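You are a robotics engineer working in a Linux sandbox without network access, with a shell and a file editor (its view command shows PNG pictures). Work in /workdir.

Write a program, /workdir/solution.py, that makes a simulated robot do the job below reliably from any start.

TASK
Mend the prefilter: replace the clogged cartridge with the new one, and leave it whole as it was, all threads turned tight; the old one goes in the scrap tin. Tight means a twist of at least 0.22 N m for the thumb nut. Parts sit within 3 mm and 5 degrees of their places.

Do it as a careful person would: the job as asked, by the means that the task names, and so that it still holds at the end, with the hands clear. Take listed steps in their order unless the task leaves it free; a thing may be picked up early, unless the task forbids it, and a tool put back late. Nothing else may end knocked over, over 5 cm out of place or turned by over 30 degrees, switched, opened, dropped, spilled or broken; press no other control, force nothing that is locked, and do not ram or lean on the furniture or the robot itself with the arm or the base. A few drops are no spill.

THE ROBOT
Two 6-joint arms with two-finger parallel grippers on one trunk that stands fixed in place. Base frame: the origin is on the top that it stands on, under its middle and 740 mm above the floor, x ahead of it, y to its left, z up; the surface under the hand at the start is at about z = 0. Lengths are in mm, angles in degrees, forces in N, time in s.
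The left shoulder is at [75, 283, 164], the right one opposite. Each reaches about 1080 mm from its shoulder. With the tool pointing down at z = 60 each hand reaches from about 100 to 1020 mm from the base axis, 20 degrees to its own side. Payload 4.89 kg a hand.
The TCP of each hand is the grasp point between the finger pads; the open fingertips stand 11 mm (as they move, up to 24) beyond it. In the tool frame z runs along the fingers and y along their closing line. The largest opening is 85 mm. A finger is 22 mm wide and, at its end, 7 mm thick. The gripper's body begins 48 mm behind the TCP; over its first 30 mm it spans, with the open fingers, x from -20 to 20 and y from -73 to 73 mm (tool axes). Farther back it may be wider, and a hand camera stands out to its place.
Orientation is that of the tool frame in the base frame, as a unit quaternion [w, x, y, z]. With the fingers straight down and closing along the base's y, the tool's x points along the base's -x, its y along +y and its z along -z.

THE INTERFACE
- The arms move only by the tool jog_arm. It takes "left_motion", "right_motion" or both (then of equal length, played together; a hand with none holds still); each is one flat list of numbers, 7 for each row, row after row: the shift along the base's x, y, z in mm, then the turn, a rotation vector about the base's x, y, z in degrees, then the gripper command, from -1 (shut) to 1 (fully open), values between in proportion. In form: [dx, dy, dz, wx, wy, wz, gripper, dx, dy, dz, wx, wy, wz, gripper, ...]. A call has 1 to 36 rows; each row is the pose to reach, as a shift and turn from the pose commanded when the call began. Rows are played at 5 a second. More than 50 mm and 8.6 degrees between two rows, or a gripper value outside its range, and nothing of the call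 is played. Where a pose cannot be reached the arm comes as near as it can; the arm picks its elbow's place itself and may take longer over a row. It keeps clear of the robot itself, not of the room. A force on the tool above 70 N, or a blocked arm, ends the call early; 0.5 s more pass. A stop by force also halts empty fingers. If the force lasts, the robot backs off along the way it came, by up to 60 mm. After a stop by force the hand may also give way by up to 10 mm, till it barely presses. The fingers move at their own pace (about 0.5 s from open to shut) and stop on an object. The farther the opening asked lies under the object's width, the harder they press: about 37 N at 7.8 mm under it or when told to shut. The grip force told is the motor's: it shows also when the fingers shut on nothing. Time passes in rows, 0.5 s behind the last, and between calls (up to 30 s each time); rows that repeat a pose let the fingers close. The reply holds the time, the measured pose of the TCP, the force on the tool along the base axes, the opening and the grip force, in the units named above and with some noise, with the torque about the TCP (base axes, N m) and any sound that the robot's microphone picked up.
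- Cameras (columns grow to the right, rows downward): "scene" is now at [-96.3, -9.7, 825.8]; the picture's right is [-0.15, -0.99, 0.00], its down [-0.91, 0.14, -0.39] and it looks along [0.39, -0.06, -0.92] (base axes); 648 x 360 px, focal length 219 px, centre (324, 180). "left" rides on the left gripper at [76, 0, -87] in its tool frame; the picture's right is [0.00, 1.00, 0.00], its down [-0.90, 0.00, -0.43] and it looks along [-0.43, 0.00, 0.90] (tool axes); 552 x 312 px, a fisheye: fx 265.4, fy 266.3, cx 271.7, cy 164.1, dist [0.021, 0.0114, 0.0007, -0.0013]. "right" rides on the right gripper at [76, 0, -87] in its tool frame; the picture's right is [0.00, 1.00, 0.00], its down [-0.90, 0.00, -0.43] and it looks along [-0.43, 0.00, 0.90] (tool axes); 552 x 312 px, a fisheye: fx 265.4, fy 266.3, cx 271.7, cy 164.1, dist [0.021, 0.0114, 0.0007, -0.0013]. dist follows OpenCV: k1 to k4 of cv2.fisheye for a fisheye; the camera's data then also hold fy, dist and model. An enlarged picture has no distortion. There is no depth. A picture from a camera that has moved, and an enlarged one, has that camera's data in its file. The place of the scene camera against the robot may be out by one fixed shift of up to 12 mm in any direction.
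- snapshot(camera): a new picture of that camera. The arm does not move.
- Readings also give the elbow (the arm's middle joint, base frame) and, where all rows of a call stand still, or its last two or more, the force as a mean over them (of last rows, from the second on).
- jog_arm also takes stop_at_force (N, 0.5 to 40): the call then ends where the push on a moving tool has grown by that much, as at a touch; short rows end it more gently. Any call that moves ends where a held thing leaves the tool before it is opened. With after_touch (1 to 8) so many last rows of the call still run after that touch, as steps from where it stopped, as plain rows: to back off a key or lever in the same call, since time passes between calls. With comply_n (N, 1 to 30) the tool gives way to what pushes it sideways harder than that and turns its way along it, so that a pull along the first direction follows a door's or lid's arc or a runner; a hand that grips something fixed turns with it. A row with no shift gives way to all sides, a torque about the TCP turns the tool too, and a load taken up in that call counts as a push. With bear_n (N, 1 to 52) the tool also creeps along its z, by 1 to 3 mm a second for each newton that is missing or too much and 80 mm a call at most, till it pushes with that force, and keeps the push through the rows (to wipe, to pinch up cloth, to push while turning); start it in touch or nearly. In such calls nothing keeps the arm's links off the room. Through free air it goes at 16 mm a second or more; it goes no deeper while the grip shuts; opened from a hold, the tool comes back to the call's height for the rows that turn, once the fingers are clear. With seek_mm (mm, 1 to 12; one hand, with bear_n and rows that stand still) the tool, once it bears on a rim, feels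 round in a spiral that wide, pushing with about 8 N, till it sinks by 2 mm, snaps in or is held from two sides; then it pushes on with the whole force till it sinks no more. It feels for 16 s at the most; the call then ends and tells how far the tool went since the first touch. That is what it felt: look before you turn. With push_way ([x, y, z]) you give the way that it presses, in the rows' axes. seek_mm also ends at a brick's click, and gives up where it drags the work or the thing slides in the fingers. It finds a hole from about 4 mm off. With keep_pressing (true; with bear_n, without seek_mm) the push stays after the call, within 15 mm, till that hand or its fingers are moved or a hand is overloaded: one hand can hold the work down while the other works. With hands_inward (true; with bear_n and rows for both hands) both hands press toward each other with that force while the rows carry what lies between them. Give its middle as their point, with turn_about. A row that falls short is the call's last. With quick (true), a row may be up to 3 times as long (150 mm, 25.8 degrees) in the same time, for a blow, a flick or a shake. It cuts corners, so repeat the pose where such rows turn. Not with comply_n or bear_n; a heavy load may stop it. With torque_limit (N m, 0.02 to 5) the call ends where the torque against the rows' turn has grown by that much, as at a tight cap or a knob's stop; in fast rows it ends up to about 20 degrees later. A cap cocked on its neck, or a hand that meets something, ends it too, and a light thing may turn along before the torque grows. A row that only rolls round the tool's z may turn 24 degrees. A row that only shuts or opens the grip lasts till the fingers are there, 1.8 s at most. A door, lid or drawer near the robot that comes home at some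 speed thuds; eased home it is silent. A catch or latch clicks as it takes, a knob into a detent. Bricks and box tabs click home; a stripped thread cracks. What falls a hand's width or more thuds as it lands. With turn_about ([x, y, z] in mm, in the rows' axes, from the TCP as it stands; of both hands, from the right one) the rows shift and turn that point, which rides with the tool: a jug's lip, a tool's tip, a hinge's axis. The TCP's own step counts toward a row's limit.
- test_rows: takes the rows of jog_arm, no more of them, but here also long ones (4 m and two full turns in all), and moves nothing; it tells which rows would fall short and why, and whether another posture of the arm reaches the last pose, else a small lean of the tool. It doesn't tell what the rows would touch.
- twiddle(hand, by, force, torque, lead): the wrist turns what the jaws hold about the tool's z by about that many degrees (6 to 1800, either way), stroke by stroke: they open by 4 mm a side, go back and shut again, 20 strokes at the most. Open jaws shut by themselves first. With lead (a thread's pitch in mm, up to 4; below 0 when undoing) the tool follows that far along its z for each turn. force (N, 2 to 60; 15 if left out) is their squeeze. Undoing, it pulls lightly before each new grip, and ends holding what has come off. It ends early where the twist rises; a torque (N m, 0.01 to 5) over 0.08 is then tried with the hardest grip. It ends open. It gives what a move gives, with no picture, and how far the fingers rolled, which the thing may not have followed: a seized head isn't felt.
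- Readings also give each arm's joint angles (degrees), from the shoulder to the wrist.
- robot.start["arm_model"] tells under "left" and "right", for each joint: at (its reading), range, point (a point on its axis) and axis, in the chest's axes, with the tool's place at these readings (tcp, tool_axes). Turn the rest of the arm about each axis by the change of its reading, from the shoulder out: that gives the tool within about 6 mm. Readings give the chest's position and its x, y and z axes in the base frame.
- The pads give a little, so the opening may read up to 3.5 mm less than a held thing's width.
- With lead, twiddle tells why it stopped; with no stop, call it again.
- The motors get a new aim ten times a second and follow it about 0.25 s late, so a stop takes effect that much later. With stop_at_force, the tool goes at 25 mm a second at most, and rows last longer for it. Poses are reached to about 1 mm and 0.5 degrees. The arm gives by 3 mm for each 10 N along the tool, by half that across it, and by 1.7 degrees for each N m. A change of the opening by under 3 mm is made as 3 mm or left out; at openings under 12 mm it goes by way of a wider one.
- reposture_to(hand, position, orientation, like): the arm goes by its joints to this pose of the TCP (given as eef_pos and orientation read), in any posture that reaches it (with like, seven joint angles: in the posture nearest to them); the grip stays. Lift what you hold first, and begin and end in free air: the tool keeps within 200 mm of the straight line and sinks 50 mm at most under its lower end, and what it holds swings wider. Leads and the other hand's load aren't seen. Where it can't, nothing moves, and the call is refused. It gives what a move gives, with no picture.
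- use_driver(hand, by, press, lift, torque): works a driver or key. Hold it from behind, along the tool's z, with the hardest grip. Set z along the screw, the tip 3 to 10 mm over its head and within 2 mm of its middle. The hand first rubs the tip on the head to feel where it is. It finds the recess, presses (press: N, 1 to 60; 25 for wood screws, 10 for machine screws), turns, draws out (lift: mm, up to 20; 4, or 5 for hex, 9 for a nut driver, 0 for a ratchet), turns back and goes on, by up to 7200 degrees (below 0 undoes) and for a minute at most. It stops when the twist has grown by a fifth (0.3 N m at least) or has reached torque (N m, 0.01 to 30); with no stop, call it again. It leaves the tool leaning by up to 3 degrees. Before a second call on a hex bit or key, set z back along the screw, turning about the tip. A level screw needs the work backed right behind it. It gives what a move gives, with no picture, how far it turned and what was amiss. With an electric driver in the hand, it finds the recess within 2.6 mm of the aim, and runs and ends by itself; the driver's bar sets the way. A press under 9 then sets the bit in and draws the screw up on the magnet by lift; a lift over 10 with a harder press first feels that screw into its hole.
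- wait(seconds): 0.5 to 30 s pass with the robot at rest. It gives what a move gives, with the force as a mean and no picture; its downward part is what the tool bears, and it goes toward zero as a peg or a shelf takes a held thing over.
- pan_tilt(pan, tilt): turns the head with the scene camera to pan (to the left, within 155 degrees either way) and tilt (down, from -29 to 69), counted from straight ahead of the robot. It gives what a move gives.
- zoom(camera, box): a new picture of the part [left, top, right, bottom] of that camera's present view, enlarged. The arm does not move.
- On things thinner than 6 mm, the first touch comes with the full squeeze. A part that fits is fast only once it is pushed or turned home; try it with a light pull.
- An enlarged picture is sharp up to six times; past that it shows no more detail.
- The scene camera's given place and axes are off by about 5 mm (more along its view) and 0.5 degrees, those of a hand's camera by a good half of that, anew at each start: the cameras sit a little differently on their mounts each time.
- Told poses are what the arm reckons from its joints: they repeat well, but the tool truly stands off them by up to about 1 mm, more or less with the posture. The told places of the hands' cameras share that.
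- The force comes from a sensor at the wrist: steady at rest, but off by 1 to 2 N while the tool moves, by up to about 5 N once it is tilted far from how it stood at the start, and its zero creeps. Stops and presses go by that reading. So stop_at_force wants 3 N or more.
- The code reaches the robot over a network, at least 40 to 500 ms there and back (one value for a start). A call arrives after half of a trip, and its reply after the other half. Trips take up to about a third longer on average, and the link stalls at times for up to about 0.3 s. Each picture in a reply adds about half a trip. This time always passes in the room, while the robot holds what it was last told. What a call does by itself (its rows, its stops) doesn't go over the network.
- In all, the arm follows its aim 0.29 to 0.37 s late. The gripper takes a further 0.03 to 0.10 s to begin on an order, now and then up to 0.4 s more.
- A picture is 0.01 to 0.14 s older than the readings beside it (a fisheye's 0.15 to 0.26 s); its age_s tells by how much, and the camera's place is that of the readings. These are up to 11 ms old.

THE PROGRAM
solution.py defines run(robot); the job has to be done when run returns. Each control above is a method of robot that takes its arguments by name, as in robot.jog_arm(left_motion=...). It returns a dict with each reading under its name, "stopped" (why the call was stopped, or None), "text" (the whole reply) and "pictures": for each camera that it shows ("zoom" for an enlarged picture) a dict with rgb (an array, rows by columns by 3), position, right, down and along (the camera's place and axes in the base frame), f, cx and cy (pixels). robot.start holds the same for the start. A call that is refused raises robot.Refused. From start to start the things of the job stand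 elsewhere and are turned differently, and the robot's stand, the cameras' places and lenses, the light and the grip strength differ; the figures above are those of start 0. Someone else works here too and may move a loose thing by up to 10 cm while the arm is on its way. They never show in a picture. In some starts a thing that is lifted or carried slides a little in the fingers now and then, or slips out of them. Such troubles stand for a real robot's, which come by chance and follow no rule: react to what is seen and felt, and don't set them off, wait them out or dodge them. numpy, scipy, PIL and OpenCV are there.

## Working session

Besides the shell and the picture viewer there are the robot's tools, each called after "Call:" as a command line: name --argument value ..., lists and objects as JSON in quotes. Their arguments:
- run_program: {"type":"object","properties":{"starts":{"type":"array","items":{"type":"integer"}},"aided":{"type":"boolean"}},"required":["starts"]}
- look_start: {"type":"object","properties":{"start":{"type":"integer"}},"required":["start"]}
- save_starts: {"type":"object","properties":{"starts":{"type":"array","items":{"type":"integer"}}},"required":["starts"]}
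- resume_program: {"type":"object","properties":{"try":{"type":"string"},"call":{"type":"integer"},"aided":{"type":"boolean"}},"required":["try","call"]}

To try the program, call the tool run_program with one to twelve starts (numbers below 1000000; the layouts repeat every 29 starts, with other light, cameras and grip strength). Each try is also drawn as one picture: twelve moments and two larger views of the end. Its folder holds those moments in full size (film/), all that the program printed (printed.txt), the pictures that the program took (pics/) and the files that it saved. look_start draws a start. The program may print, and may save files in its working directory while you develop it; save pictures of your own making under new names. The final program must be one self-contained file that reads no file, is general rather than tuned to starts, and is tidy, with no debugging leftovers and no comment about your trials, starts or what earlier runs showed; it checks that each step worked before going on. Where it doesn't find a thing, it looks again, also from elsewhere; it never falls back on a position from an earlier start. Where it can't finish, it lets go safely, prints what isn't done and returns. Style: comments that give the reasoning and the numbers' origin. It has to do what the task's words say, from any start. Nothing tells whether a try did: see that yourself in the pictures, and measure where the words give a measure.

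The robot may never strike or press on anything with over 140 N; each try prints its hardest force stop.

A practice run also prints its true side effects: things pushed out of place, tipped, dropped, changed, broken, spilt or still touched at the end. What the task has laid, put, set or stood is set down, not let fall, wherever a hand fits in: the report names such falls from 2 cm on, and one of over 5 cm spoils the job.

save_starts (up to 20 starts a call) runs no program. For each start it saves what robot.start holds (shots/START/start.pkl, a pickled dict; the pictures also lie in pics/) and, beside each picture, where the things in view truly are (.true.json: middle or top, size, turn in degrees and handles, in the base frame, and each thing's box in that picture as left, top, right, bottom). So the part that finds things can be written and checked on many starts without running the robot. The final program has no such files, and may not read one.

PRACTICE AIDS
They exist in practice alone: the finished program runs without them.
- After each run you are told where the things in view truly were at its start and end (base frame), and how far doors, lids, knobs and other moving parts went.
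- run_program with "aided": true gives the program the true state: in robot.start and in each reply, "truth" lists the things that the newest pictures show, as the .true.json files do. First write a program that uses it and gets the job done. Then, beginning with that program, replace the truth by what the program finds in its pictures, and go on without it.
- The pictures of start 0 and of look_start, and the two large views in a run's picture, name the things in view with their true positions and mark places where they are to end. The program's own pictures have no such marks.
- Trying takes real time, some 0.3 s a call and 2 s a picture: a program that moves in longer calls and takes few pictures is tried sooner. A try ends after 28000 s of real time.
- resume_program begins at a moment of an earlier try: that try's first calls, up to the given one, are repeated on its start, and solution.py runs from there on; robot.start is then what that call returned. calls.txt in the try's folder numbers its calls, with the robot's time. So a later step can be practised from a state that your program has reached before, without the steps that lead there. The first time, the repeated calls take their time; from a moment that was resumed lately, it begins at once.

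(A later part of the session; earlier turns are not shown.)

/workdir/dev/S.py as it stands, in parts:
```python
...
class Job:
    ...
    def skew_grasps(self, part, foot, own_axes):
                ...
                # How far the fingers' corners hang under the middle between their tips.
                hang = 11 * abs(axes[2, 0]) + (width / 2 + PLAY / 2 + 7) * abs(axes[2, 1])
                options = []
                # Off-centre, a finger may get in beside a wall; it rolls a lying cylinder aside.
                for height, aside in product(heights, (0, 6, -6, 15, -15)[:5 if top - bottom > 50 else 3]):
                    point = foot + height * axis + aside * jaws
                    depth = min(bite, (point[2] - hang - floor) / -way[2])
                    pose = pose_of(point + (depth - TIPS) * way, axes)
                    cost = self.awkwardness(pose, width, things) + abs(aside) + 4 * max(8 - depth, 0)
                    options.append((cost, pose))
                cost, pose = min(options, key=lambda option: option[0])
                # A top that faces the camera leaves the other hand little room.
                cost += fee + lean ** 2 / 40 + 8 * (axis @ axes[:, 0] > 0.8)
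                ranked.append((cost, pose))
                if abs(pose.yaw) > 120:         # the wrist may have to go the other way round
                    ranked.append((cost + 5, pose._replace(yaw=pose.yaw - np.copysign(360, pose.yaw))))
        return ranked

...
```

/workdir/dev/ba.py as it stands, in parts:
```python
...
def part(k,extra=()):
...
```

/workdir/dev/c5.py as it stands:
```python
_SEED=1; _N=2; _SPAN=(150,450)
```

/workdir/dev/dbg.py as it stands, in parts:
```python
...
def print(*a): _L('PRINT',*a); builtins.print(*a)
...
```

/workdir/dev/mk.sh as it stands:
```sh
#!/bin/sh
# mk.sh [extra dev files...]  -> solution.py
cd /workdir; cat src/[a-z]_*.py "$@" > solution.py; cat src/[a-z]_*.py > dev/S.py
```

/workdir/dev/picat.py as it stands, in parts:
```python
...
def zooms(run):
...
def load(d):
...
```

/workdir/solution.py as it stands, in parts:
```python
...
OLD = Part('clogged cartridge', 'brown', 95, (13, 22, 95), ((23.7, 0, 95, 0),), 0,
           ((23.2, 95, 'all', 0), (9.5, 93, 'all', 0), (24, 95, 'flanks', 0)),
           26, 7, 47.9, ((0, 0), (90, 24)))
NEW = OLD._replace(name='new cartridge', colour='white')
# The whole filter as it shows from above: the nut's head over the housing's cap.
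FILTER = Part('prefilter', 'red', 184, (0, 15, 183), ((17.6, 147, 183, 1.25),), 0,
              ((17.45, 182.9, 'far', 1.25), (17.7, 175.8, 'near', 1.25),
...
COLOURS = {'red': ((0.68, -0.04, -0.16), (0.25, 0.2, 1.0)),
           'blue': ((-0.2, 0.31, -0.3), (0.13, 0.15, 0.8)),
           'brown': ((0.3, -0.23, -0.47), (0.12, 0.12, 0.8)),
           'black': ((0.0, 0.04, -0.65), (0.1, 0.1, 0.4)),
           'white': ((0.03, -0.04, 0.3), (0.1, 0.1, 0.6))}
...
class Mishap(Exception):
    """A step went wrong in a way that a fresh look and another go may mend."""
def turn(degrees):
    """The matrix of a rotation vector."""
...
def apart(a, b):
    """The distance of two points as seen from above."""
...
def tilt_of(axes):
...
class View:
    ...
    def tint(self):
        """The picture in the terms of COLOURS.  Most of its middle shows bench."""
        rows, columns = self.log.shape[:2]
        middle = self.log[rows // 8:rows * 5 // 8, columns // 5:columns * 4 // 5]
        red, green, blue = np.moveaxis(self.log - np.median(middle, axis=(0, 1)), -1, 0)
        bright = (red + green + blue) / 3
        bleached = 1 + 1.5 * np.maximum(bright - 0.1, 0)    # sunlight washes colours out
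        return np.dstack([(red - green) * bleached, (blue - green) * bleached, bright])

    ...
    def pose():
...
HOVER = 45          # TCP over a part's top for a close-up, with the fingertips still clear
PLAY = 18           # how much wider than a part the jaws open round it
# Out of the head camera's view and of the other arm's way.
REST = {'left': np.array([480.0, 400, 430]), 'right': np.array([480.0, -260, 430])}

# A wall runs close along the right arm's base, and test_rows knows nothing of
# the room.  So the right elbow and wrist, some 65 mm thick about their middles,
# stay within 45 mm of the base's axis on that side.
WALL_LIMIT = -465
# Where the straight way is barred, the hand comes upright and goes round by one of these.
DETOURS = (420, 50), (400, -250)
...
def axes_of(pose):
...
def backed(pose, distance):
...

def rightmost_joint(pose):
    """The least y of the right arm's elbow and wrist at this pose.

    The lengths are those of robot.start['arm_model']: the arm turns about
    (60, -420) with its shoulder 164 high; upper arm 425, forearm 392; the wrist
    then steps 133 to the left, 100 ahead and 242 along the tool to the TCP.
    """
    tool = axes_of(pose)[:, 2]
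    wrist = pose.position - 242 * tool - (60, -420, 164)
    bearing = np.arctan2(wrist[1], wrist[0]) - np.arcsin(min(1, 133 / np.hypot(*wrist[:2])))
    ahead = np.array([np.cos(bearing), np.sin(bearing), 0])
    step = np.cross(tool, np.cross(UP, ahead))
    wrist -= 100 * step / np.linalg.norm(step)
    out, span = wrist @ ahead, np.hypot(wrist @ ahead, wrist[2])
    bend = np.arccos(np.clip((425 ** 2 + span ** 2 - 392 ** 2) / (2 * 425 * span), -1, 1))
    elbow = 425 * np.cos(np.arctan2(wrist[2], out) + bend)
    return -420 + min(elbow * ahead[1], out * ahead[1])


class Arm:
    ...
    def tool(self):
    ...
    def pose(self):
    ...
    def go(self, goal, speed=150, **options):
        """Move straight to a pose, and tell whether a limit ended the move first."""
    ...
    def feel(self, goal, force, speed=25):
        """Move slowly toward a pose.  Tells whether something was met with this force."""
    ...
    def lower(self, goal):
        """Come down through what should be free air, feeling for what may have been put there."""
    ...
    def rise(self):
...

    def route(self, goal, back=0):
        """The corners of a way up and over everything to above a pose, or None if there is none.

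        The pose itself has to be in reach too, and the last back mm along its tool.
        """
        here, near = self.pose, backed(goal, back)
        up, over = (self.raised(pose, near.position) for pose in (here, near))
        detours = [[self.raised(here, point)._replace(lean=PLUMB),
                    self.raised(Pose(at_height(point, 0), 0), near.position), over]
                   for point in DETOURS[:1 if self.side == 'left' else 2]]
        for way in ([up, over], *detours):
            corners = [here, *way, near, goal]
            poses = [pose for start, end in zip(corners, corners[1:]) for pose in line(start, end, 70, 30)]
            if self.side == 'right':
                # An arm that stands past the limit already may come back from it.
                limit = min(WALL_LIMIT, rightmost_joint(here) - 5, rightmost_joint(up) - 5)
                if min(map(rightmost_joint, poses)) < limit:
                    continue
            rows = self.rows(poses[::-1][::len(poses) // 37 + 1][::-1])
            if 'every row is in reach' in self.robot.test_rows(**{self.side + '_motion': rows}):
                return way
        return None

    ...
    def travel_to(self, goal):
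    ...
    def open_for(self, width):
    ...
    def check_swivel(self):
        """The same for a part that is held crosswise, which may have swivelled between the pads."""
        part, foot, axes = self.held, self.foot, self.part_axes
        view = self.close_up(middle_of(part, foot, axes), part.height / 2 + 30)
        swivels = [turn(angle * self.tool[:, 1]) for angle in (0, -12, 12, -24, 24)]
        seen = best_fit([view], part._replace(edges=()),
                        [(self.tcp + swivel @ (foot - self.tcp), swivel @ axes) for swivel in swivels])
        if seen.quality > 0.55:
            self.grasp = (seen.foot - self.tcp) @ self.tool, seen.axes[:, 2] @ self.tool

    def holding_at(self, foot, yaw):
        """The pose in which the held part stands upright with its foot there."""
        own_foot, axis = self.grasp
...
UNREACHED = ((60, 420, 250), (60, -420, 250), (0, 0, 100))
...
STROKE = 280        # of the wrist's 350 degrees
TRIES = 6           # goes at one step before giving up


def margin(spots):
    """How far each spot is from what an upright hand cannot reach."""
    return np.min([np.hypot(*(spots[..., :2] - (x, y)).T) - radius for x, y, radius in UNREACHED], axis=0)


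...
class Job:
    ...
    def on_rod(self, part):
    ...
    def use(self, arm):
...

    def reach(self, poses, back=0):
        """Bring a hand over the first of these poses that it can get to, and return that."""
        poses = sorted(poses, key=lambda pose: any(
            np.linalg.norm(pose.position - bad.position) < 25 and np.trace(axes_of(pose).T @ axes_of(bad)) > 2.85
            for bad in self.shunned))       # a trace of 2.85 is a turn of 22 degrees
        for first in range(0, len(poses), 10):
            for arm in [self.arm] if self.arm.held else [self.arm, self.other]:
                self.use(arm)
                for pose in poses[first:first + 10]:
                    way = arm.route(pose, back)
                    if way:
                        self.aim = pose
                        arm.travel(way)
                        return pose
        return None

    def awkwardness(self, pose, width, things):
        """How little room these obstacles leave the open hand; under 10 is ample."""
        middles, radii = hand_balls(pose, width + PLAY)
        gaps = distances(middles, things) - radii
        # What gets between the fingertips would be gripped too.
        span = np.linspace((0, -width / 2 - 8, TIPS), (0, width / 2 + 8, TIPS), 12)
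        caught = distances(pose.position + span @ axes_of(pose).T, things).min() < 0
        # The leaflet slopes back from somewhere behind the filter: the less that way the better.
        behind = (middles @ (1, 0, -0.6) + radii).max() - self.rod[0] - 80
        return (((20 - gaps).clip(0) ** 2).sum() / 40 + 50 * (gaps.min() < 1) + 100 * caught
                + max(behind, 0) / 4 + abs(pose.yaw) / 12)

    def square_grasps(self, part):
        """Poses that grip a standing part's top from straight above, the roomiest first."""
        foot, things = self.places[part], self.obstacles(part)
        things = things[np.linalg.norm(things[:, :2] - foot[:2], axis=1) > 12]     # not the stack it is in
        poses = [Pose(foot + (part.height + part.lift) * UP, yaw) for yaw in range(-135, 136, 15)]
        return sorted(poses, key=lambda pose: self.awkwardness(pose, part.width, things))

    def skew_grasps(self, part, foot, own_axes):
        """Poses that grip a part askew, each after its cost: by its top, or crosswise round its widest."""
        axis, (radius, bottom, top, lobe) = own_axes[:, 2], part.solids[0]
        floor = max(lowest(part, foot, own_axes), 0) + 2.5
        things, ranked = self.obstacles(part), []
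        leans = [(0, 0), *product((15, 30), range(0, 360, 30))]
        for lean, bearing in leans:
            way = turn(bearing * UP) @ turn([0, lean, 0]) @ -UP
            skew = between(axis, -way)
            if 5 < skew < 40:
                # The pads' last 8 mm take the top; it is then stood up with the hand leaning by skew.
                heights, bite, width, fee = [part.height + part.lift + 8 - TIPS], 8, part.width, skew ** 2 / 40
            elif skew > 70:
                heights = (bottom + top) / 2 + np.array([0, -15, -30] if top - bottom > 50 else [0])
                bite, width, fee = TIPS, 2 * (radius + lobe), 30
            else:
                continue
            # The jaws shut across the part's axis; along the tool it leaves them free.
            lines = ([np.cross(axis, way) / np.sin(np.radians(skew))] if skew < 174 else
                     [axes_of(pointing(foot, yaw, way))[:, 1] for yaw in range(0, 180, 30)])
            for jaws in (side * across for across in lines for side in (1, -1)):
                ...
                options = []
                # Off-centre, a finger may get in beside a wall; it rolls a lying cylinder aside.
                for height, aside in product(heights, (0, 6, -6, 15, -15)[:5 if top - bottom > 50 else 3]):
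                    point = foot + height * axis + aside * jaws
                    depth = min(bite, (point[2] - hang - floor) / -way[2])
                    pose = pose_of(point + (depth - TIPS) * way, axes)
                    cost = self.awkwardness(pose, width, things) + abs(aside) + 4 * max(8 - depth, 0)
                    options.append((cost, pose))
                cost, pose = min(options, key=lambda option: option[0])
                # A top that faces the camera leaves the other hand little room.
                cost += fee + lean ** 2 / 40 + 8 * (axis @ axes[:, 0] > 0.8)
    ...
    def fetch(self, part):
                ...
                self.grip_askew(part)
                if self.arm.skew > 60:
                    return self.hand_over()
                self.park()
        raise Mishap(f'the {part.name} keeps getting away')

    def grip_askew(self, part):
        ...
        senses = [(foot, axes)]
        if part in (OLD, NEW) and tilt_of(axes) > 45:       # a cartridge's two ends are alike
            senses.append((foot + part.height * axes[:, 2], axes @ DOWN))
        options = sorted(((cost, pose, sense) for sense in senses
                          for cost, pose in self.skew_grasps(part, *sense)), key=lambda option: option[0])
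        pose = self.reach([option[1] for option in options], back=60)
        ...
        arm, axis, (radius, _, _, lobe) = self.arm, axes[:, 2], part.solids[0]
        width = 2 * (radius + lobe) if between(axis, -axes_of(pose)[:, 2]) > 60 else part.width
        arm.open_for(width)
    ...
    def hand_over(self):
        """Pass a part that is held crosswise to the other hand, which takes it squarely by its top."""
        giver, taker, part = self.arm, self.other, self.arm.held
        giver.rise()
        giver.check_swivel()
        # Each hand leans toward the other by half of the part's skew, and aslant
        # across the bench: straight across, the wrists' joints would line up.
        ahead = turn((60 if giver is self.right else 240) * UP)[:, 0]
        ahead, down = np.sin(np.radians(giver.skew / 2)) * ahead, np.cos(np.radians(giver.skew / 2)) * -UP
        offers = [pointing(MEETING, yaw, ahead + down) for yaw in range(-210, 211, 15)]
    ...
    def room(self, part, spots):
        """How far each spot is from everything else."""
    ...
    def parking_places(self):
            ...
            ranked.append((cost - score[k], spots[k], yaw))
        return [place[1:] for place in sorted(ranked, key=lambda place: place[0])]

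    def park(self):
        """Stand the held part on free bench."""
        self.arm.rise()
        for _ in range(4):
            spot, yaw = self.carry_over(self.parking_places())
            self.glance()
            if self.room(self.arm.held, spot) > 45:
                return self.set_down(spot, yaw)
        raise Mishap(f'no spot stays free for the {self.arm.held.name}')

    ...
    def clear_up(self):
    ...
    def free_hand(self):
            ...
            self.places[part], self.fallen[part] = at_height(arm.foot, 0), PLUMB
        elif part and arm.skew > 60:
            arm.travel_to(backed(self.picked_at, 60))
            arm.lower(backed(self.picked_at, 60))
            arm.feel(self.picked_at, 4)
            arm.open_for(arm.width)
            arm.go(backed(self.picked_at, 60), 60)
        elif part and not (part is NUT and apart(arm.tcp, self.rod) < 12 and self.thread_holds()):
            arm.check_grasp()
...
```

```bash
cd /workdir && python3 - <<'E'
from dev.sub import *
sub(B,"""        \"\"\"The picture in the terms of COLOURS.  Most of its middle shows bench.\"\"\"
        rows, columns = self.log.shape[:2]
        middle = self.log[rows // 8:rows * 5 // 8, columns // 5:columns * 4 // 5]
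        red, green, blue = np.moveaxis(self.log - np.median(middle, axis=(0, 1)), -1, 0)
""","""        \"\"\"The picture in the terms of COLOURS.\"\"\"
        # Bench makes up most of a hand's close-up, and most of a wide view's middle.
        rows, columns = self.log.shape[:2]
        middle = self.log[rows // 8:rows * 5 // 8, columns // 5:columns * 4 // 5]
        bench = self.log if self.hand and self.picture.get('model') != 'fisheye' else middle
        red, green, blue = np.moveaxis(self.log - np.median(bench, axis=(0, 1)), -1, 0)
""")
sub(C,"""REST = {'left': np.array([480.0, 400, 430]), 'right': np.array([480.0, -260, 430])}

# A wall runs close along the right arm's base, and test_rows knows nothing of
# the room.  So the right elbow and wrist, some 65 mm thick about their middles,
# stay within 45 mm of the base's axis on that side.
WALL_LIMIT = -465
""","""REST = {'left': np.array([480.0, 400, 500]), 'right': np.array([480.0, -260, 500])}
BERTH = 140         # from the resting hand: half its width, 73, and the other one's wrist, 60

# test_rows knows nothing of the room.  The hands keep inside these corners, well
# over the bench, which has racks behind it and a wall along the right arm's base.
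CORNERS = np.array([[0, -430], [720, 650]])
# The right elbow and wrist, some 65 mm thick about their middles, stay within
# 45 mm of the base's axis on the wall's side.
WALL_LIMIT = -465
""")
sub(C,"""def rightmost_joint(pose):""","""def inside(points):
    \"\"\"How far each point is inside CORNERS.\"\"\"
    return np.minimum(points[..., :2] - CORNERS[0], CORNERS[1] - points[..., :2]).min(-1)


def rightmost_joint(pose):""")
sub(C,"""    def route(self, goal, back=0):""","""    def leeway(self, pose):
        \"\"\"How far within its bounds the arm is at this pose.\"\"\"
        other = REST['left' if self.side == 'right' else 'right']
        wall = rightmost_joint(pose) - WALL_LIMIT if self.side == 'right' else np.inf
        return min(inside(pose.position), apart(pose.position, other) - BERTH, wall)

    def route(self, goal, back=0):""")
sub(C,"""            if self.side == 'right':
                # An arm that stands past the limit already may come back from it.
                limit = min(WALL_LIMIT, rightmost_joint(here) - 5, rightmost_joint(up) - 5)
                if min(map(rightmost_joint, poses)) < limit:
                    continue
""","""            # An arm that stands out of bounds already may come back.
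            if min(map(self.leeway, poses)) < min(0, self.leeway(here) - 5, self.leeway(up) - 5):
                continue
""")
sub(C,"""        swivels = [turn(angle * self.tool[:, 1]) for angle in (0, -12, 12, -24, 24)]
""","""        swivels = [turn(angle * self.tool[:, 1]) for angle in range(-96, 97, 12)]
""")
sub(C,"""        if seen.quality > 0.55:
            self.grasp = (seen.foot - self.tcp) @ self.tool, seen.axes[:, 2] @ self.tool
""","""        if seen.quality > 0.55:
            self.grasp = (seen.foot - self.tcp) @ self.tool, seen.axes[:, 2] @ self.tool
        if part in CARTRIDGES and self.skew > 180 - SLANT:
            self.grasp = self.grasp[0] + part.height * self.grasp[1], -self.grasp[1]
""")
sub(C,"""PLAY = 18 ""","""SLANT = 40          # up to this skew in the fingers, a leaning hand can stand a part up
CROSSWISE = 70      # from this skew on, the other hand has room to take it by its top
PLAY = 18 """)
sub(A,"""NEW = OLD._replace(name='new cartridge', colour='white')
""","""NEW = OLD._replace(name='new cartridge', colour='white')
CARTRIDGES = OLD, NEW                    # their two ends are alike: either may be the foot
""")
sub(D,"""        if part in (OLD, NEW) and tilt_of(axes) > 45:       # a cartridge's two ends are alike
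""","""        if part in CARTRIDGES and tilt_of(axes) > 45:
""")
sub(D,"""    return np.min([np.hypot(*(spots[..., :2] - (x, y)).T) - radius for x, y, radius in UNREACHED], axis=0)
""","""    rims = [np.linalg.norm(spots[..., :2] - (x, y), axis=-1) - radius for x, y, radius in UNREACHED]
    return np.min([*rims, inside(spots)], axis=0)
""")
sub(D,"""            for arm in [self.arm] if self.arm.held else [self.arm, self.other]:
                self.use(arm)
""","""            for arm in self.arms_for(poses[first].position):
                self.use(arm)
""")
sub(D,"""    def reach(self, poses, back=0):""","""    def arms_for(self, point):
        if self.arm.held:
            return [self.arm]
        if point[0] > self.rod[0] + 150:
            # What lies this far back is beside the leaflet, which always spans
            # y = 100: the arm from the other side would come down on it.
            return [self.left if point[1] > 100 else self.right]
        return [self.arm, self.other]

    def reach(self, poses, back=0):""")
sub(D,"""        return (((20 - gaps).clip(0) ** 2).sum() / 40 + 50 * (gaps.min() < 1) + 100 * caught
""","""        return (((20 - gaps).clip(0) ** 2).sum() / 40 + TOUCH * (gaps.min() < 1) + TOUCH * caught
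""")
sub(D,"""TRIES = 6 ""","""TOUCH = 100         # the awkwardness of a hand that would touch something
TRIES = 6 """)
sub(D,"""        return sorted(poses, key=lambda pose: self.awkwardness(pose, part.width, things))
""","""        ranked = sorted(((self.awkwardness(pose, part.width, things), pose) for pose in poses), key=cost_of)
        return [pose for cost, pose in ranked if cost < TOUCH or self.on_rod(part)]
""")
sub(D,"""def margin(spots):""","""def cost_of(option):
    return option[0]


def margin(spots):""")
sub(D,"cost, pose = min(options, key=lambda option: option[0])","cost, pose = min(options, key=cost_of)")
sub(D,"self.skew_grasps(part, *sense)), key=lambda option: option[0])","self.skew_grasps(part, *sense)), key=cost_of)")
sub(D,"sorted(ranked, key=lambda place: place[0])","sorted(ranked, key=cost_of)")
sub(D,"if 5 < skew < 40:","if 5 < skew < SLANT:")
sub(D,"elif skew > 70:","elif skew > CROSSWISE:")
sub(D,"-axes_of(pose)[:, 2]) > 60 else","-axes_of(pose)[:, 2]) > SLANT else")
sub(D,"""                if self.arm.skew > 60:
                    return self.hand_over()
                self.park()
""","""                self.arm.rise()
                if self.arm.skew > CROSSWISE - 5:
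                    self.arm.check_swivel()
                if self.arm.skew > SLANT + 5:
                    return self.hand_over()
                self.park()
""")
sub(D,"""        giver.rise()
        giver.check_swivel()
        # Each""","""        # Each""")
sub(D,"""        giver.check_swivel()
        try:
""","""        giver.check_swivel()
        if giver.skew < CROSSWISE - 10:
            raise Mishap(f'the {part.name} has swivelled in the fingers')
        try:
""")
sub(D,"""        elif part and arm.skew > 60:
            arm.travel_to(backed(self.picked_at, 60))
            arm.lower(backed(self.picked_at, 60))
            arm.feel(self.picked_at, 4)
            arm.open_for(arm.width)
            arm.go(backed(self.picked_at, 60), 60)
""","""        elif part and arm.skew > SLANT + 5:
            # Back to where it lay; if it has swivelled, it touches down sooner.
            above = backed(self.picked_at, 60)
            arm.travel_to(above)
            if not arm.feel(above, 4):
                arm.feel(self.picked_at, 4)
            arm.open_for(arm.width)
            arm.go(backed(arm.pose, 60), 60)
""")
E
cat > dev/c4.py <<'E'
_STATE='/workdir/runs/035_start215/state_483.pkl'
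def _s(j):
    j.clear_up()
_STEPS=[_s]
_fh3=Job.free_hand
def _fh4(self):
    if self.arm.held and self.arm.skew>45: self.arm.check_swivel()
    return _fh3(self)
Job.free_hand=_fh4
E
dev/mk.sh dev/dbg.py dev/c4.py dev/x4.py; python3 -c "import ast;ast.parse(open('solution.py').read())"; sed -n 481,484p runs/035_start215/calls.txt
```

```text
481 954.3 s jog_arm
482 954.6 s test_rows
483 957.3 s jog_arm
484 957.7 s test_rows
```

Call:
resume_program --try "035_start215" --call 483 --aided true

```text
start 215: the program ran to its end; ended at 1224 s after 175 calls; force stops 0; side effects: none; picture: runs/036_start215/film.png
truly, at the start (base frame, mm): new cartridge middle [369.0, -86.0, 48.0], turned 123.0 degrees; sealing disc middle [340.0, 20.0, 130.0], turned -90.0 degrees; filter housing middle [340.0, 20.0, 94.0], turned -90.0 degrees; thumb nut middle [340.0, 20.0, 173.0], turned -90.0 degrees; clogged cartridge middle [340.0, 20.0, 74.0], turned -90.0 degrees; scrap top [201.0, -130.0, 4.0], turned 50.0 degrees; leaflet middle [567.0, 77.0, 133.0], turned -78.0 degrees
truly, at the end (base frame, mm): new cartridge middle [340.0, 19.0, 74.0], turned 123.0 degrees; sealing disc middle [340.0, 19.0, 130.0], turned -89.0 degrees; filter housing middle [340.0, 20.0, 94.0], turned -68.0 degrees; thumb nut middle [340.0, 20.0, 173.0], turned -31.0 degrees; clogged cartridge middle [410.0, -627.0, 23.0], turned -90.0 degrees; scrap top [195.0, -139.0, 4.0], turned 46.0 degrees
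Mishap: resumed.
Mishap: the clogged cartridge is nowhere to be seen.
Mishap: the clogged cartridge is nowhere to be seen.
Mishap: the clogged cartridge is nowhere to be seen.
Mishap: the clogged cartridge is nowhere to be seen.
Mishap: the clogged cartridge is nowhere to be seen.
FAILED
END
```

```bash
cd /workdir && sed 's/  */ /g' runs/036_start215/log.txt | cut -c1-200 | head -14
```

```text
[957 #2] PRINT Mishap: resumed.
[957 #2] check_swivel left
[957 #3] swivel mid [514.6 41.7 442. ] tilt 40 skew 79 q 0.51 ([509.0, 33.0, 380.0], 323.0, -168.0, 160)
[957 #3] SAVED 3
[957 #3] free_hand left
[971 #5] stop {'stop_at_force': 4} [296.7 -80.9 132.7] yaw 33.4 [-0.4, 0.2, 0.3] ([285.0, -88.0, 79.0], 24.0, -13.0, 164)
[978 #8] search left clogged cartridge
[982 #11] identify left clogged cartridge [525. -5. 47.5]
[988 #12] reach right P([525. -5. 310.] yaw 0 lean 0) 0 of 15
[988 #13] identified False ([410.0, -627.0, 23.0], -11.0, -90.0, 90)
[988 #13] identify right clogged cartridge [ 547.5 -114.5 47.5]
[990 #14] reach right P([ 547.5 -114.5 310. ] yaw 0 lean 0) 0 of 15
[990 #15] identified False ([410.0, -627.0, 23.0], -11.0, -90.0, 90)
[997 #18] identify left clogged cartridge [718.5 159. 24. ]
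```

```bash
cd /workdir && python3 - <<'E'
from dev.sub import *
sub(D,"""                    cost = self.awkwardness(pose, width, things) + abs(aside) + 4 * max(8 - depth, 0)
""","""                    # Held off its middle it may swivel, and held shallowly it may slip.
                    risk = abs(aside) + (heights[0] - height) / 2 + 4 * max(8 - depth, 0)
                    cost = self.awkwardness(pose, width, things) + risk
""")
E
echo "_SEED=2; _N=2; _SPAN=(150,450)" > dev/c5.py; dev/mk.sh dev/dbg.py dev/c5.py dev/x5.py
```

```text
(no output)
```

Call:
run_program --starts '[224,225,226,227,228,229,230,231,232,233,234,235]' --aided true

```text
start 224: the program ran to its end; ended at 1020 s after 561 calls; force stops 0; side effects: none; picture: runs/037_start224/film.png
truly, at the start (base frame, mm): new cartridge middle [161.0, 101.0, 48.0], turned -24.0 degrees; sealing disc middle [290.0, 120.0, 130.0], turned -90.0 degrees; filter housing middle [290.0, 120.0, 94.0], turned -90.0 degrees; thumb nut middle [290.0, 120.0, 173.0], turned -90.0 degrees; clogged cartridge middle [290.0, 120.0, 74.0], turned -90.0 degrees; scrap top [346.0, -226.0, 4.0], turned -60.0 degrees; leaflet middle [594.0, 266.0, 133.0], turned -84.0 degrees; scrap tin middle [346.0, -226.0, 18.0], turned -60.0 degrees
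truly, at the end (base frame, mm): new cartridge middle [289.0, 120.0, 74.0], turned -24.0 degrees; sealing disc middle [289.0, 120.0, 130.0], turned -96.0 degrees; filter housing middle [290.0, 120.0, 94.0], turned -90.0 degrees; thumb nut middle [290.0, 120.0, 173.0], turned 73.0 degrees; clogged cartridge middle [344.0, -225.0, 52.0], turned -90.0 degrees; scrap top [346.0, -226.0, 4.0], turned -60.0 degrees
Mishap: the sealing disc slipped out of the fingers.
Mishap: the thumb nut slipped out of the fingers.
Mishap: the other hand cannot get at the thumb nut.
The prefilter is mended.

start 225: the program ran to its end; ended at 879 s after 452 calls; force stops 0; side effects: none; picture: runs/037_start225/film.png
truly, at the start (base frame, mm): new cartridge middle [265.0, -74.0, 48.0], turned 55.0 degrees; sealing disc middle [290.0, 120.0, 130.0], turned -90.0 degrees; filter housing middle [290.0, 120.0, 94.0], turned -90.0 degrees; thumb nut middle [290.0, 120.0, 173.0], turned -90.0 degrees; clogged cartridge middle [290.0, 120.0, 74.0], turned -90.0 degrees; scrap top [368.0, -228.0, 4.0], turned -93.0 degrees; leaflet middle [521.0, 272.0, 133.0], turned -82.0 degrees; scrap tin middle [368.0, -228.0, 18.0], turned -93.0 degrees
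truly, at the end (base frame, mm): new cartridge middle [290.0, 120.0, 74.0], turned 56.0 degrees; sealing disc middle [289.0, 120.0, 130.0], turned -90.0 degrees; filter housing middle [290.0, 119.0, 94.0], turned -90.0 degrees; thumb nut middle [290.0, 120.0, 173.0], turned -114.0 degrees; clogged cartridge middle [367.0, -229.0, 52.0], turned -95.0 degrees; scrap top [368.0, -229.0, 4.0], turned -93.0 degrees; leaflet middle [521.0, 272.0, 133.0], turned -82.0 degrees
Mishap: the thumb nut slipped out of the fingers.
The prefilter is mended.

start 226: the program ran to its end; ended at 2192 s after 1125 calls; force stops 0; side effects: none; picture: runs/037_start226/film.png
truly, at the start (base frame, mm): new cartridge middle [232.0, -25.0, 48.0], turned 103.0 degrees; sealing disc middle [340.0, 120.0, 130.0], turned -90.0 degrees; filter housing middle [340.0, 120.0, 94.0], turned -90.0 degrees; thumb nut middle [340.0, 120.0, 173.0], turned -90.0 degrees; clogged cartridge middle [340.0, 120.0, 74.0], turned -90.0 degrees; scrap top [302.0, -212.0, 4.0], turned -76.0 degrees; leaflet middle [569.0, 20.0, 133.0], turned -81.0 degrees; scrap tin middle [302.0, -212.0, 18.0], turned -76.0 degrees
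truly, at the end (base frame, mm): new cartridge middle [340.0, 121.0, 74.0], turned 103.0 degrees; sealing disc middle [340.0, 121.0, 130.0], turned -102.0 degrees; filter housing middle [120.0, 294.0, 32.0], turned 132.0 degrees; thumb nut middle [389.0, -44.0, 11.0], turned -119.0 degrees; clogged cartridge middle [302.0, -212.0, 52.0], turned -92.0 degrees; scrap top [302.0, -212.0, 4.0], turned -76.0 degrees
Mishap: the housing slipped out of the fingers.
Mishap: the housing is out of reach.
Mishap: the sealing disc slipped out of the fingers.
Mishap: the housing is out of reach.
Mishap: the jaws shut to 0.0 mm, which is not the housing.
Mishap: the housing is out of reach.
Mishap: the jaws shut to 0.0 mm, which is not the housing.
Mishap: the housing is out of reach.
Mishap: the jaws shut to 0.0 mm, which is not the housing.
Not done: fit the housing; screw the thumb nut tight; leave the clogged cartridge in the scrap tin.

start 227: the program ran to its end; ended at 934 s after 492 calls; force stops 0; side effects: none; picture: runs/037_start227/film.png
truly, at the start (base frame, mm): new cartridge middle [259.0, -35.0, 48.0], turned -133.0 degrees; sealing disc middle [340.0, 70.0, 130.0], turned -90.0 degrees; filter housing middle [340.0, 70.0, 94.0], turned -90.0 degrees; thumb nut middle [340.0, 70.0, 173.0], turned -90.0 degrees; clogged cartridge middle [340.0, 70.0, 74.0], turned -90.0 degrees; scrap top [352.0, -173.0, 4.0], turned -91.0 degrees; leaflet middle [607.0, 84.0, 133.0], turned -104.0 degrees; scrap tin middle [352.0, -173.0, 18.0], turned -91.0 degrees
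truly, at the end (base frame, mm): new cartridge middle [339.0, 70.0, 74.0], turned -103.0 degrees; sealing disc middle [340.0, 70.0, 130.0], turned -90.0 degrees; filter housing middle [340.0, 69.0, 94.0], turned -84.0 degrees; thumb nut middle [340.0, 70.0, 173.0], turned -136.0 degrees; clogged cartridge middle [347.0, -173.0, 52.0], turned -90.0 degrees; scrap top [352.0, -173.0, 4.0], turned -91.0 degrees
Mishap: the housing slipped out of the fingers.
Mishap: the thumb nut slipped out of the fingers.
The prefilter is mended.

start 228: the program ran to its end; ended at 774 s after 445 calls; force stops 0; side effects: none; picture: runs/037_start228/film.png
truly, at the start (base frame, mm): new cartridge middle [333.0, -173.0, 48.0], turned -127.0 degrees; sealing disc middle [340.0, 20.0, 130.0], turned -90.0 degrees; filter housing middle [340.0, 20.0, 94.0], turned -90.0 degrees; thumb nut middle [340.0, 20.0, 173.0], turned -90.0 degrees; clogged cartridge middle [340.0, 20.0, 74.0], turned -90.0 degrees; scrap top [131.0, -165.0, 4.0], turned -2.0 degrees; leaflet middle [643.0, 158.0, 133.0], turned -80.0 degrees
truly, at the end (base frame, mm): new cartridge middle [340.0, 19.0, 74.0], turned -131.0 degrees; sealing disc middle [340.0, 20.0, 130.0], turned -90.0 degrees; filter housing middle [340.0, 20.0, 94.0], turned -96.0 degrees; thumb nut middle [340.0, 20.0, 173.0], turned -33.0 degrees; clogged cartridge middle [129.0, -164.0, 52.0], turned -90.0 degrees; scrap top [131.0, -165.0, 4.0], turned -2.0 degrees
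Mishap: the housing slipped out of the fingers.
Mishap: the housing slipped out of the fingers.
The prefilter is mended.

start 229: the program ran to its end; ended at 994 s after 614 calls; force stops 0; side effects: none; picture: runs/037_start229/film.png
truly, at the start (base frame, mm): new cartridge middle [394.0, -1.0, 48.0], turned 123.0 degrees; filter housing middle [340.0, 120.0, 94.0], turned -90.0 degrees; thumb nut middle [340.0, 120.0, 173.0], turned -90.0 degrees; clogged cartridge middle [340.0, 120.0, 74.0], turned -90.0 degrees; scrap top [228.0, -118.0, 4.0], turned -77.0 degrees; leaflet middle [602.0, 244.0, 133.0], turned -89.0 degrees
truly, at the end (base frame, mm): new cartridge middle [340.0, 119.0, 74.0], turned 125.0 degrees; sealing disc middle [340.0, 120.0, 130.0], turned -90.0 degrees; filter housing middle [339.0, 120.0, 94.0], turned -90.0 degrees; thumb nut middle [340.0, 120.0, 173.0], turned 12.0 degrees; clogged cartridge middle [224.0, -114.0, 52.0], turned -90.0 degrees; scrap top [228.0, -118.0, 4.0], turned -77.0 degrees
Mishap: the thumb nut slipped out of the fingers.
Mishap: the new cartridge slipped out of the fingers.
Mishap: the thumb nut is nowhere to be seen.
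Mishap: the thumb nut is nowhere to be seen.
The prefilter is mended.

start 230: the program ran to its end; ended at 1073 s after 566 calls; force stops 1, the hardest at 77 N; side effects: none; picture: runs/037_start230/film.png
truly, at the start (base frame, mm): new cartridge middle [260.0, -96.0, 48.0], turned -1.0 degrees; sealing disc middle [290.0, 20.0, 130.0], turned -90.0 degrees; filter housing middle [290.0, 20.0, 94.0], turned -90.0 degrees; thumb nut middle [290.0, 20.0, 173.0], turned -90.0 degrees; clogged cartridge middle [290.0, 20.0, 74.0], turned -90.0 degrees; scrap top [330.0, -240.0, 4.0], turned 169.0 degrees; leaflet middle [541.0, 163.0, 133.0], turned -74.0 degrees
truly, at the end (base frame, mm): new cartridge middle [290.0, 20.0, 74.0], turned -2.0 degrees; sealing disc middle [289.0, 20.0, 130.0], turned -90.0 degrees; filter housing middle [290.0, 20.0, 94.0], turned -90.0 degrees; thumb nut middle [290.0, 20.0, 173.0], turned 88.0 degrees; clogged cartridge middle [326.0, -245.0, 52.0], turned -61.0 degrees; scrap top [329.0, -242.0, 4.0], turned 168.0 degrees
Mishap: the clogged cartridge slipped out of the fingers.
Mishap: the thumb nut slipped out of the fingers.
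Mishap: the left arm was stopped: stopped in row 1 (left hand): the force on the tool passed its limit at 77 N (the readings are from after the stop); the commanded pose is now the measured one.
The prefilter is mended.

start 231: the program ran to its end; ended at 854 s after 505 calls; force stops 0; side effects: none; picture: runs/037_start231/film.png
truly, at the start (base frame, mm): new cartridge middle [244.0, -18.0, 48.0], turned 43.0 degrees; sealing disc middle [290.0, 120.0, 130.0], turned -90.0 degrees; filter housing middle [290.0, 120.0, 94.0], turned -90.0 degrees; thumb nut middle [290.0, 120.0, 173.0], turned -90.0 degrees; clogged cartridge middle [290.0, 120.0, 74.0], turned -90.0 degrees; scrap top [158.0, -191.0, 4.0], turned -108.0 degrees; leaflet middle [498.0, 235.0, 133.0], turned -72.0 degrees; leaflet middle [911.0, 320.0, 133.0], turned 90.0 degrees
truly, at the end (base frame, mm): new cartridge middle [290.0, 119.0, 74.0], turned 34.0 degrees; sealing disc middle [290.0, 120.0, 130.0], turned -90.0 degrees; filter housing middle [290.0, 120.0, 94.0], turned -90.0 degrees; thumb nut middle [290.0, 120.0, 173.0], turned -79.0 degrees; clogged cartridge middle [156.0, -191.0, 52.0], turned 135.0 degrees; scrap top [158.0, -191.0, 4.0], turned -108.0 degrees
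Mishap: the thumb nut slipped out of the fingers.
Mishap: the new cartridge slipped out of the fingers.
The prefilter is mended.

start 232: the program ran to its end; ended at 293 s after 202 calls; force stops 0; side effects: rf disc is still touched; picture: runs/037_start232/film.png
truly, at the start (base frame, mm): new cartridge middle [171.0, 98.0, 48.0], turned 122.0 degrees; sealing disc middle [340.0, 120.0, 130.0], turned -90.0 degrees; filter housing middle [340.0, 120.0, 94.0], turned -90.0 degrees; thumb nut middle [340.0, 120.0, 173.0], turned -90.0 degrees; clogged cartridge middle [340.0, 120.0, 74.0], turned -90.0 degrees; scrap top [317.0, -116.0, 4.0], turned 4.0 degrees; leaflet middle [555.0, 251.0, 133.0], turned -98.0 degrees; scrap tin middle [317.0, -116.0, 18.0], turned 4.0 degrees
truly, at the end (base frame, mm): new cartridge middle [171.0, 98.0, 48.0], turned 122.0 degrees; sealing disc middle [340.0, 120.0, 204.0], turned -90.0 degrees; filter housing middle [536.0, -106.0, 68.0], turned -90.0 degrees; thumb nut middle [389.0, 293.0, 11.0], turned -122.0 degrees; clogged cartridge middle [340.0, 120.0, 74.0], turned -90.0 degrees; scrap top [317.0, -116.0, 4.0], turned 4.0 degrees; leaflet middle [555.0, 251.0, 133.0], turned -98.0 degrees; scrap tin middle [317.0, -116.0, 18.0], turned 4.0 degrees
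Mishap: there is no place in reach for the sealing disc.
Mishap: there is no place in reach for the sealing disc.
Mishap: there is no place in reach for the sealing disc.
Mishap: there is no place in reach for the sealing disc.
Mishap: there is no place in reach for the sealing disc.
Mishap: there is no place in reach for the sealing disc.
Mishap: there is no place in reach for the sealing disc.
Mishap: there is no place in reach for the sealing disc.
Mishap: there is no place in reach for the sealing disc.
Mishap: there is no place in reach for the sealing disc.
Mishap: there is no place in reach for the sealing disc.
Mishap: there is no place in reach for the sealing disc.
Not done: take off the sealing disc; take out the clogged cartridge; fit the new cartridge; fit the sealing disc; fit the housing; screw the thumb nut tight; leave the clogged cartridge in the scrap tin; take the hands clear.

start 233: the program ran to its end; ended at 880 s after 511 calls; force stops 0; side effects: none; picture: runs/037_start233/film.png
truly, at the start (base frame, mm): new cartridge middle [359.0, 13.0, 48.0], turned 123.0 degrees; sealing disc middle [290.0, 120.0, 130.0], turned -90.0 degrees; filter housing middle [290.0, 120.0, 94.0], turned -90.0 degrees; thumb nut middle [290.0, 120.0, 173.0], turned -90.0 degrees; clogged cartridge middle [290.0, 120.0, 74.0], turned -90.0 degrees; scrap top [415.0, -146.0, 4.0], turned -60.0 degrees; leaflet middle [551.0, 280.0, 133.0], turned -97.0 degrees; scrap tin middle [415.0, -146.0, 18.0], turned -60.0 degrees
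truly, at the end (base frame, mm): new cartridge middle [290.0, 120.0, 74.0], turned -16.0 degrees; sealing disc middle [290.0, 120.0, 130.0], turned -89.0 degrees; filter housing middle [290.0, 119.0, 94.0], turned -87.0 degrees; thumb nut middle [290.0, 120.0, 173.0], turned 10.0 degrees; clogged cartridge middle [412.0, -144.0, 52.0], turned -91.0 degrees; scrap top [415.0, -146.0, 4.0], turned -60.0 degrees; leaflet middle [551.0, 280.0, 133.0], turned -97.0 degrees
Mishap: the thumb nut slipped out of the fingers.
Mishap: the new cartridge slipped out of the fingers.
The prefilter is mended.

start 234: the program ran to its end; ended at 831 s after 484 calls; force stops 0; side effects: none; picture: runs/037_start234/film.png
truly, at the start (base frame, mm): new cartridge middle [196.0, -38.0, 48.0], turned 65.0 degrees; sealing disc middle [340.0, 70.0, 130.0], turned -90.0 degrees; filter housing middle [340.0, 70.0, 94.0], turned -90.0 degrees; thumb nut middle [340.0, 70.0, 173.0], turned -90.0 degrees; clogged cartridge middle [340.0, 70.0, 74.0], turned -90.0 degrees; scrap top [255.0, -231.0, 4.0], turned -119.0 degrees; leaflet middle [647.0, 119.0, 133.0], turned -101.0 degrees
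truly, at the end (base frame, mm): new cartridge middle [340.0, 70.0, 74.0], turned 65.0 degrees; sealing disc middle [340.0, 69.0, 130.0], turned -89.0 degrees; filter housing middle [340.0, 69.0, 94.0], turned -63.0 degrees; thumb nut middle [340.0, 70.0, 173.0], turned -27.0 degrees; clogged cartridge middle [252.0, -232.0, 52.0], turned -90.0 degrees; scrap top [255.0, -231.0, 4.0], turned -119.0 degrees
Mishap: the housing slipped out of the fingers.
Mishap: regripped.
The prefilter is mended.

start 235: the program ran to its end; ended at 925 s after 588 calls; force stops 0; side effects: none; picture: runs/037_start235/film.png
truly, at the start (base frame, mm): new cartridge middle [428.0, 30.0, 48.0], turned 137.0 degrees; filter housing middle [340.0, 120.0, 94.0], turned -90.0 degrees; thumb nut middle [340.0, 120.0, 173.0], turned -90.0 degrees; clogged cartridge middle [340.0, 120.0, 74.0], turned -90.0 degrees; scrap top [395.0, -123.0, 4.0], turned -146.0 degrees; leaflet middle [656.0, 159.0, 133.0], turned -96.0 degrees; scrap tin middle [395.0, -123.0, 18.0], turned -146.0 degrees
truly, at the end (base frame, mm): 
Mishap: the sealing disc slipped out of the fingers.
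Mishap: the clogged cartridge slipped out of the fingers.
Mishap: the housing slipped out of the fingers.
Mishap: the clogged cartridge slipped out of the fingers.
The prefilter is mended.
```

```bash
cd /workdir; grep -E "set_down|reach|PRINT" runs/037_start232/log.txt | sed 's/  */ /g' | cut -c1-130 | head -12; python3 - <<'E'
import pickle,glob,numpy as np,cv2
f=sorted(glob.glob('runs/037_start232/state_*.pkl'))[0]; s=pickle.load(open(f,'rb'))
b=s['job']['bare']; im=np.clip(b*3,0,255).astype(np.uint8); im=cv2.cvtColor(im,cv2.COLOR_GRAY2BGR); im[b>40,2]=0
im=np.rot90(im)[:, ::-1].copy()
sc=cv2.imread(sorted(glob.glob('runs/037_start232/pics/*_zoom.png'))[0])
from dev.picat import *
z=[d for d in zooms('037_start232') if d['position'][2]>700]
sc=cv2.imread(z[2]['file']); sc=cv2.resize(sc,(int(sc.shape[1]*481/sc.shape[0]),481))
cv2.imwrite('/tmp/m.png',np.hstack([im,sc]))
print({k[1]:v.round() for k,v in s['job']['places'].items()})
E
```

```text
[77 #61] reach left P([340. 119.4 190. ] yaw 0 lean 0) 0 of 19
[210 #136] reach left P([390. 292. 28.] yaw 0 lean 0) 0 of 30
[210 #137] set_down left [390. 292. 0.] 0
[230 #146] reach left P([340. 119.4 172. ] yaw 0 lean 0) 0 of 19
[252 #160] reach left P([ 537. -107. 146.3] yaw 0 lean 0) 10 of 30
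[252 #161] set_down left [ 537. -107. 0.] 0
[272 #170] reach left P([340. 119.4 151. ] yaw 0 lean 0) 0 of 19
[287 #180] reach left None None of 30
[287 #180] PRINT Mishap: there is no place in reach for the sealing disc.
[287 #181] reach left None None of 30
[287 #181] PRINT Mishap: there is no place in reach for the sealing disc.
[287 #182] reach left None None of 30
{'thumb nut': array([389., 292.,   0.]), 'housing': array([ 536., -107.,    0.]), 'sealing disc': array([340., 119., 121.]), 'clogged cartridge': array([340., 119.,  26.]), 'new cartridge': array([174.,  98.,   0.])}
```

View /tmp/m.png

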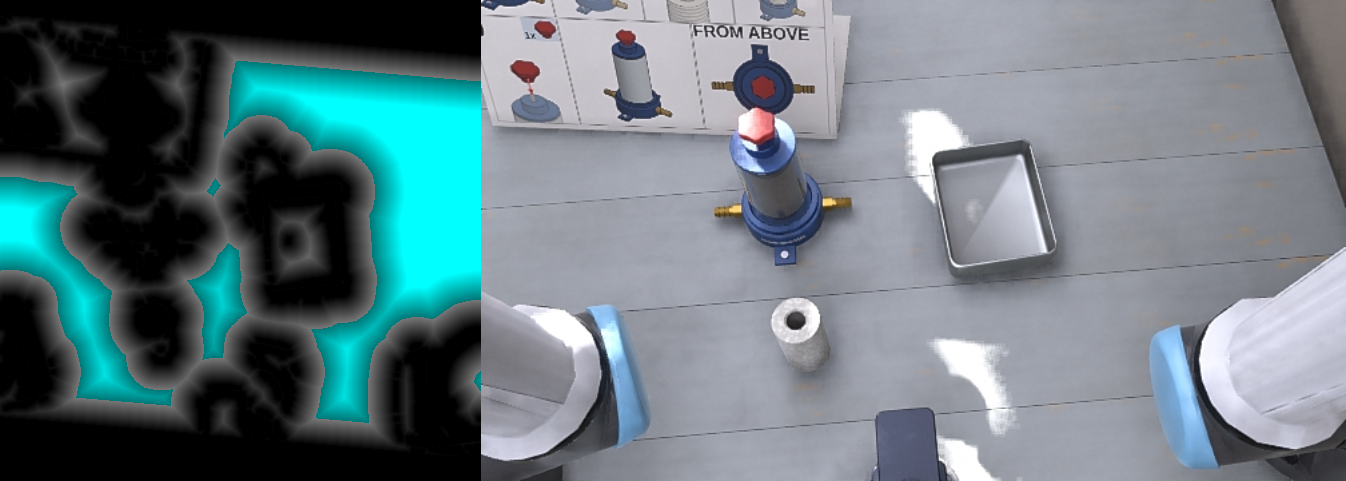

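```bash
cd /workdir && f() { sed 's/  */ /g; s/stopped in row//; s/; the commanded pose is now.*one//' | cut -c1-${1:-190}; }; echo 230; grep -B9 -A3 "stop  .*passed its limit" runs/037_start230/log.txt | f 260 | head -16; echo 224; grep -B8 "cannot get at" runs/037_start224/log.txt | f; echo 229; grep -E "DROP|PRINT|identified True" runs/037_start229/log.txt | f; echo 226;  grep -E "DROP|PRINT|identified True|lean [13]" runs/037_start226/log.txt | f | head -16; echo 235; tail -5 runs/037_start235/log.txt | f
```

```text
230
224
[684 #351] opening 37.6 [0.1, 0.1, 0.2]
[690 #353] check_swivel left
[690 #354] swivel mid [175.8 -44.1 202.8] tilt 176 skew 176 q 0.89 ([174.0, -44.0, 205.0], 194.0, 6.0, 180)
[690 #354] hand_over left
[700 #356] reach left P([520. 50. 430.] yaw 0 lean 88) 0 of 8
[700 #356] check_swivel left
[700 #357] swivel mid [519.4 45.1 429.8] tilt 106 skew 156 q 0.57 ([518.0, 43.0, 429.0], 402.0, -30.0, 91)
[700 #357] take_from left left right
[709 #358] PRINT Mishap: the other hand cannot get at the thumb nut.
229
[218 #137] DROP thumb nut [411.2 272. 194.9] 0.0
[218 #137] PRINT Mishap: the thumb nut slipped out of the fingers.
[249 #152] identified True | [440.7 456.7 15.3] t175 q0.70 | [440.4 455.2 4.2] t12 q0.65 | [437.1 454. 13.4] t51 q0.51 ([440.0, 456.0, 11.0], 0.0, 73.0, 180)
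[420 #247] DROP new cartridge [340.5 120.3 68.7] 6.0
[420 #247] PRINT Mishap: the new cartridge slipped out of the fingers.
[640 #362] PRINT Mishap: the thumb nut is nowhere to be seen.
[748 #406] PRINT Mishap: the thumb nut is nowhere to be seen.
[773 #418] identified True | [441.2 456.2 11. ] t180 q0.72 | [441.7 456.2 3.7] t9 q0.67 | [443.4 459.7 15.2] t41 q0.56 ([440.0, 456.0, 11.0], 0.0, 73.0, 180)
[994 #526] PRINT The prefilter is mended.
226
[278 #158] DROP housing [181.2 82.7 195. ] 0.0
[278 #158] PRINT Mishap: the housing slipped out of the fingers.
[456 #214] identified True | [344.6 113.5 68. ] t0 q0.54 | [318.2 126.8 33. ] t90 q0.41 | [341.2 143.2 13.7] t82 q0.36 ([120.0, 294.0, 32.0], -6.0, 132.0, 90)
[712 #299] identified True | [-71.5 74.1 33. ] t90 q0.68 | [-31.3 75. 40.4] t87 q0.61 | [ -6.2 -12.1 33. ] t90 q0.59 ([120.0, 294.0, 32.0], -6.0, 132.0, 90)
[712 #299] PRINT Mishap: the housing is out of reach.
[743 #314] DROP sealing disc [203.7 87.9 195.4] 0.0
[743 #314] PRINT Mishap: the sealing disc slipped out of the fingers.
[764 #323] identified True | [223.9 89.3 9. ] t0 q0.81 | [223.4 89.1 9. ] t180 q0.43 | [222.2 90.6 2.7] t160 q0.33 ([223.0, 88.0, 9.0], 0.0, -102.0, 0)
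[856 #365] identified True | [171.2 4.4 47.5] t0 q0.81 | [139.8 2. 24. ] t90 q0.30 | [115.8 25. 24. ] t90 q0.27 ([171.0, 4.0, 48.0], 0.0, 103.0, 0)
[1177 #487] identified True | [-70.5 74.1 33. ] t90 q0.70 | [-37.9 74.3 33. ] t90 q0.67 | [ -6.1 -12.1 33. ] t90 q0.58 ([120.0, 294.0, 32.0], -6.0, 132.0, 90)
[1177 #487] PRINT Mishap: the housing is out of reach.
[1337 #540] identified True | [363. 116.8 33. ] t90 q0.49 | [354.1 109.1 32.7] t97 q0.44 | [339.3 104.5 28.9] t97 q0.40 ([120.0, 294.0, 32.0], -6.0, 132.0, 90)
[1344 #541] reach left P([399.4 96.5 47. ] yaw -7 lean 30) 1 of 66
[1365 #549] PRINT Mishap: the jaws shut to 0.0 mm, which is not the housing.
[1630 #631] identified True | [-37.6 -23. 33. ] t90 q0.62 | [ -8.3 -14.4 39.7] t91 q0.54 | [-30.2 -23.1 33. ] t90 q0.54 ([120.0, 294.0, 32.0], -6.0, 132.0, 90)
[1630 #631] PRINT Mishap: the housing is out of reach.
235
[917 #526] stop {'stop_at_force': 4} [ 392. -125.5 106.3] yaw 0.3 [0.5, -0.6, 1.4] ([392.0, -126.0, 52.0], 4.0, 151.0, 180)
[920 #529] inspect clogged cartridge exp [ 392.1 -125.8 4. ] -> [ 391.6 -126.4 3.9] dtilt 0.0 q 0.96 ([392.0, -126.0, 52.0], 4.0, 151.0, 180)
[920 #529] SAVED 585
[920 #529] free_hand right
[925 #531] PRINT The prefilter is mended.
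```

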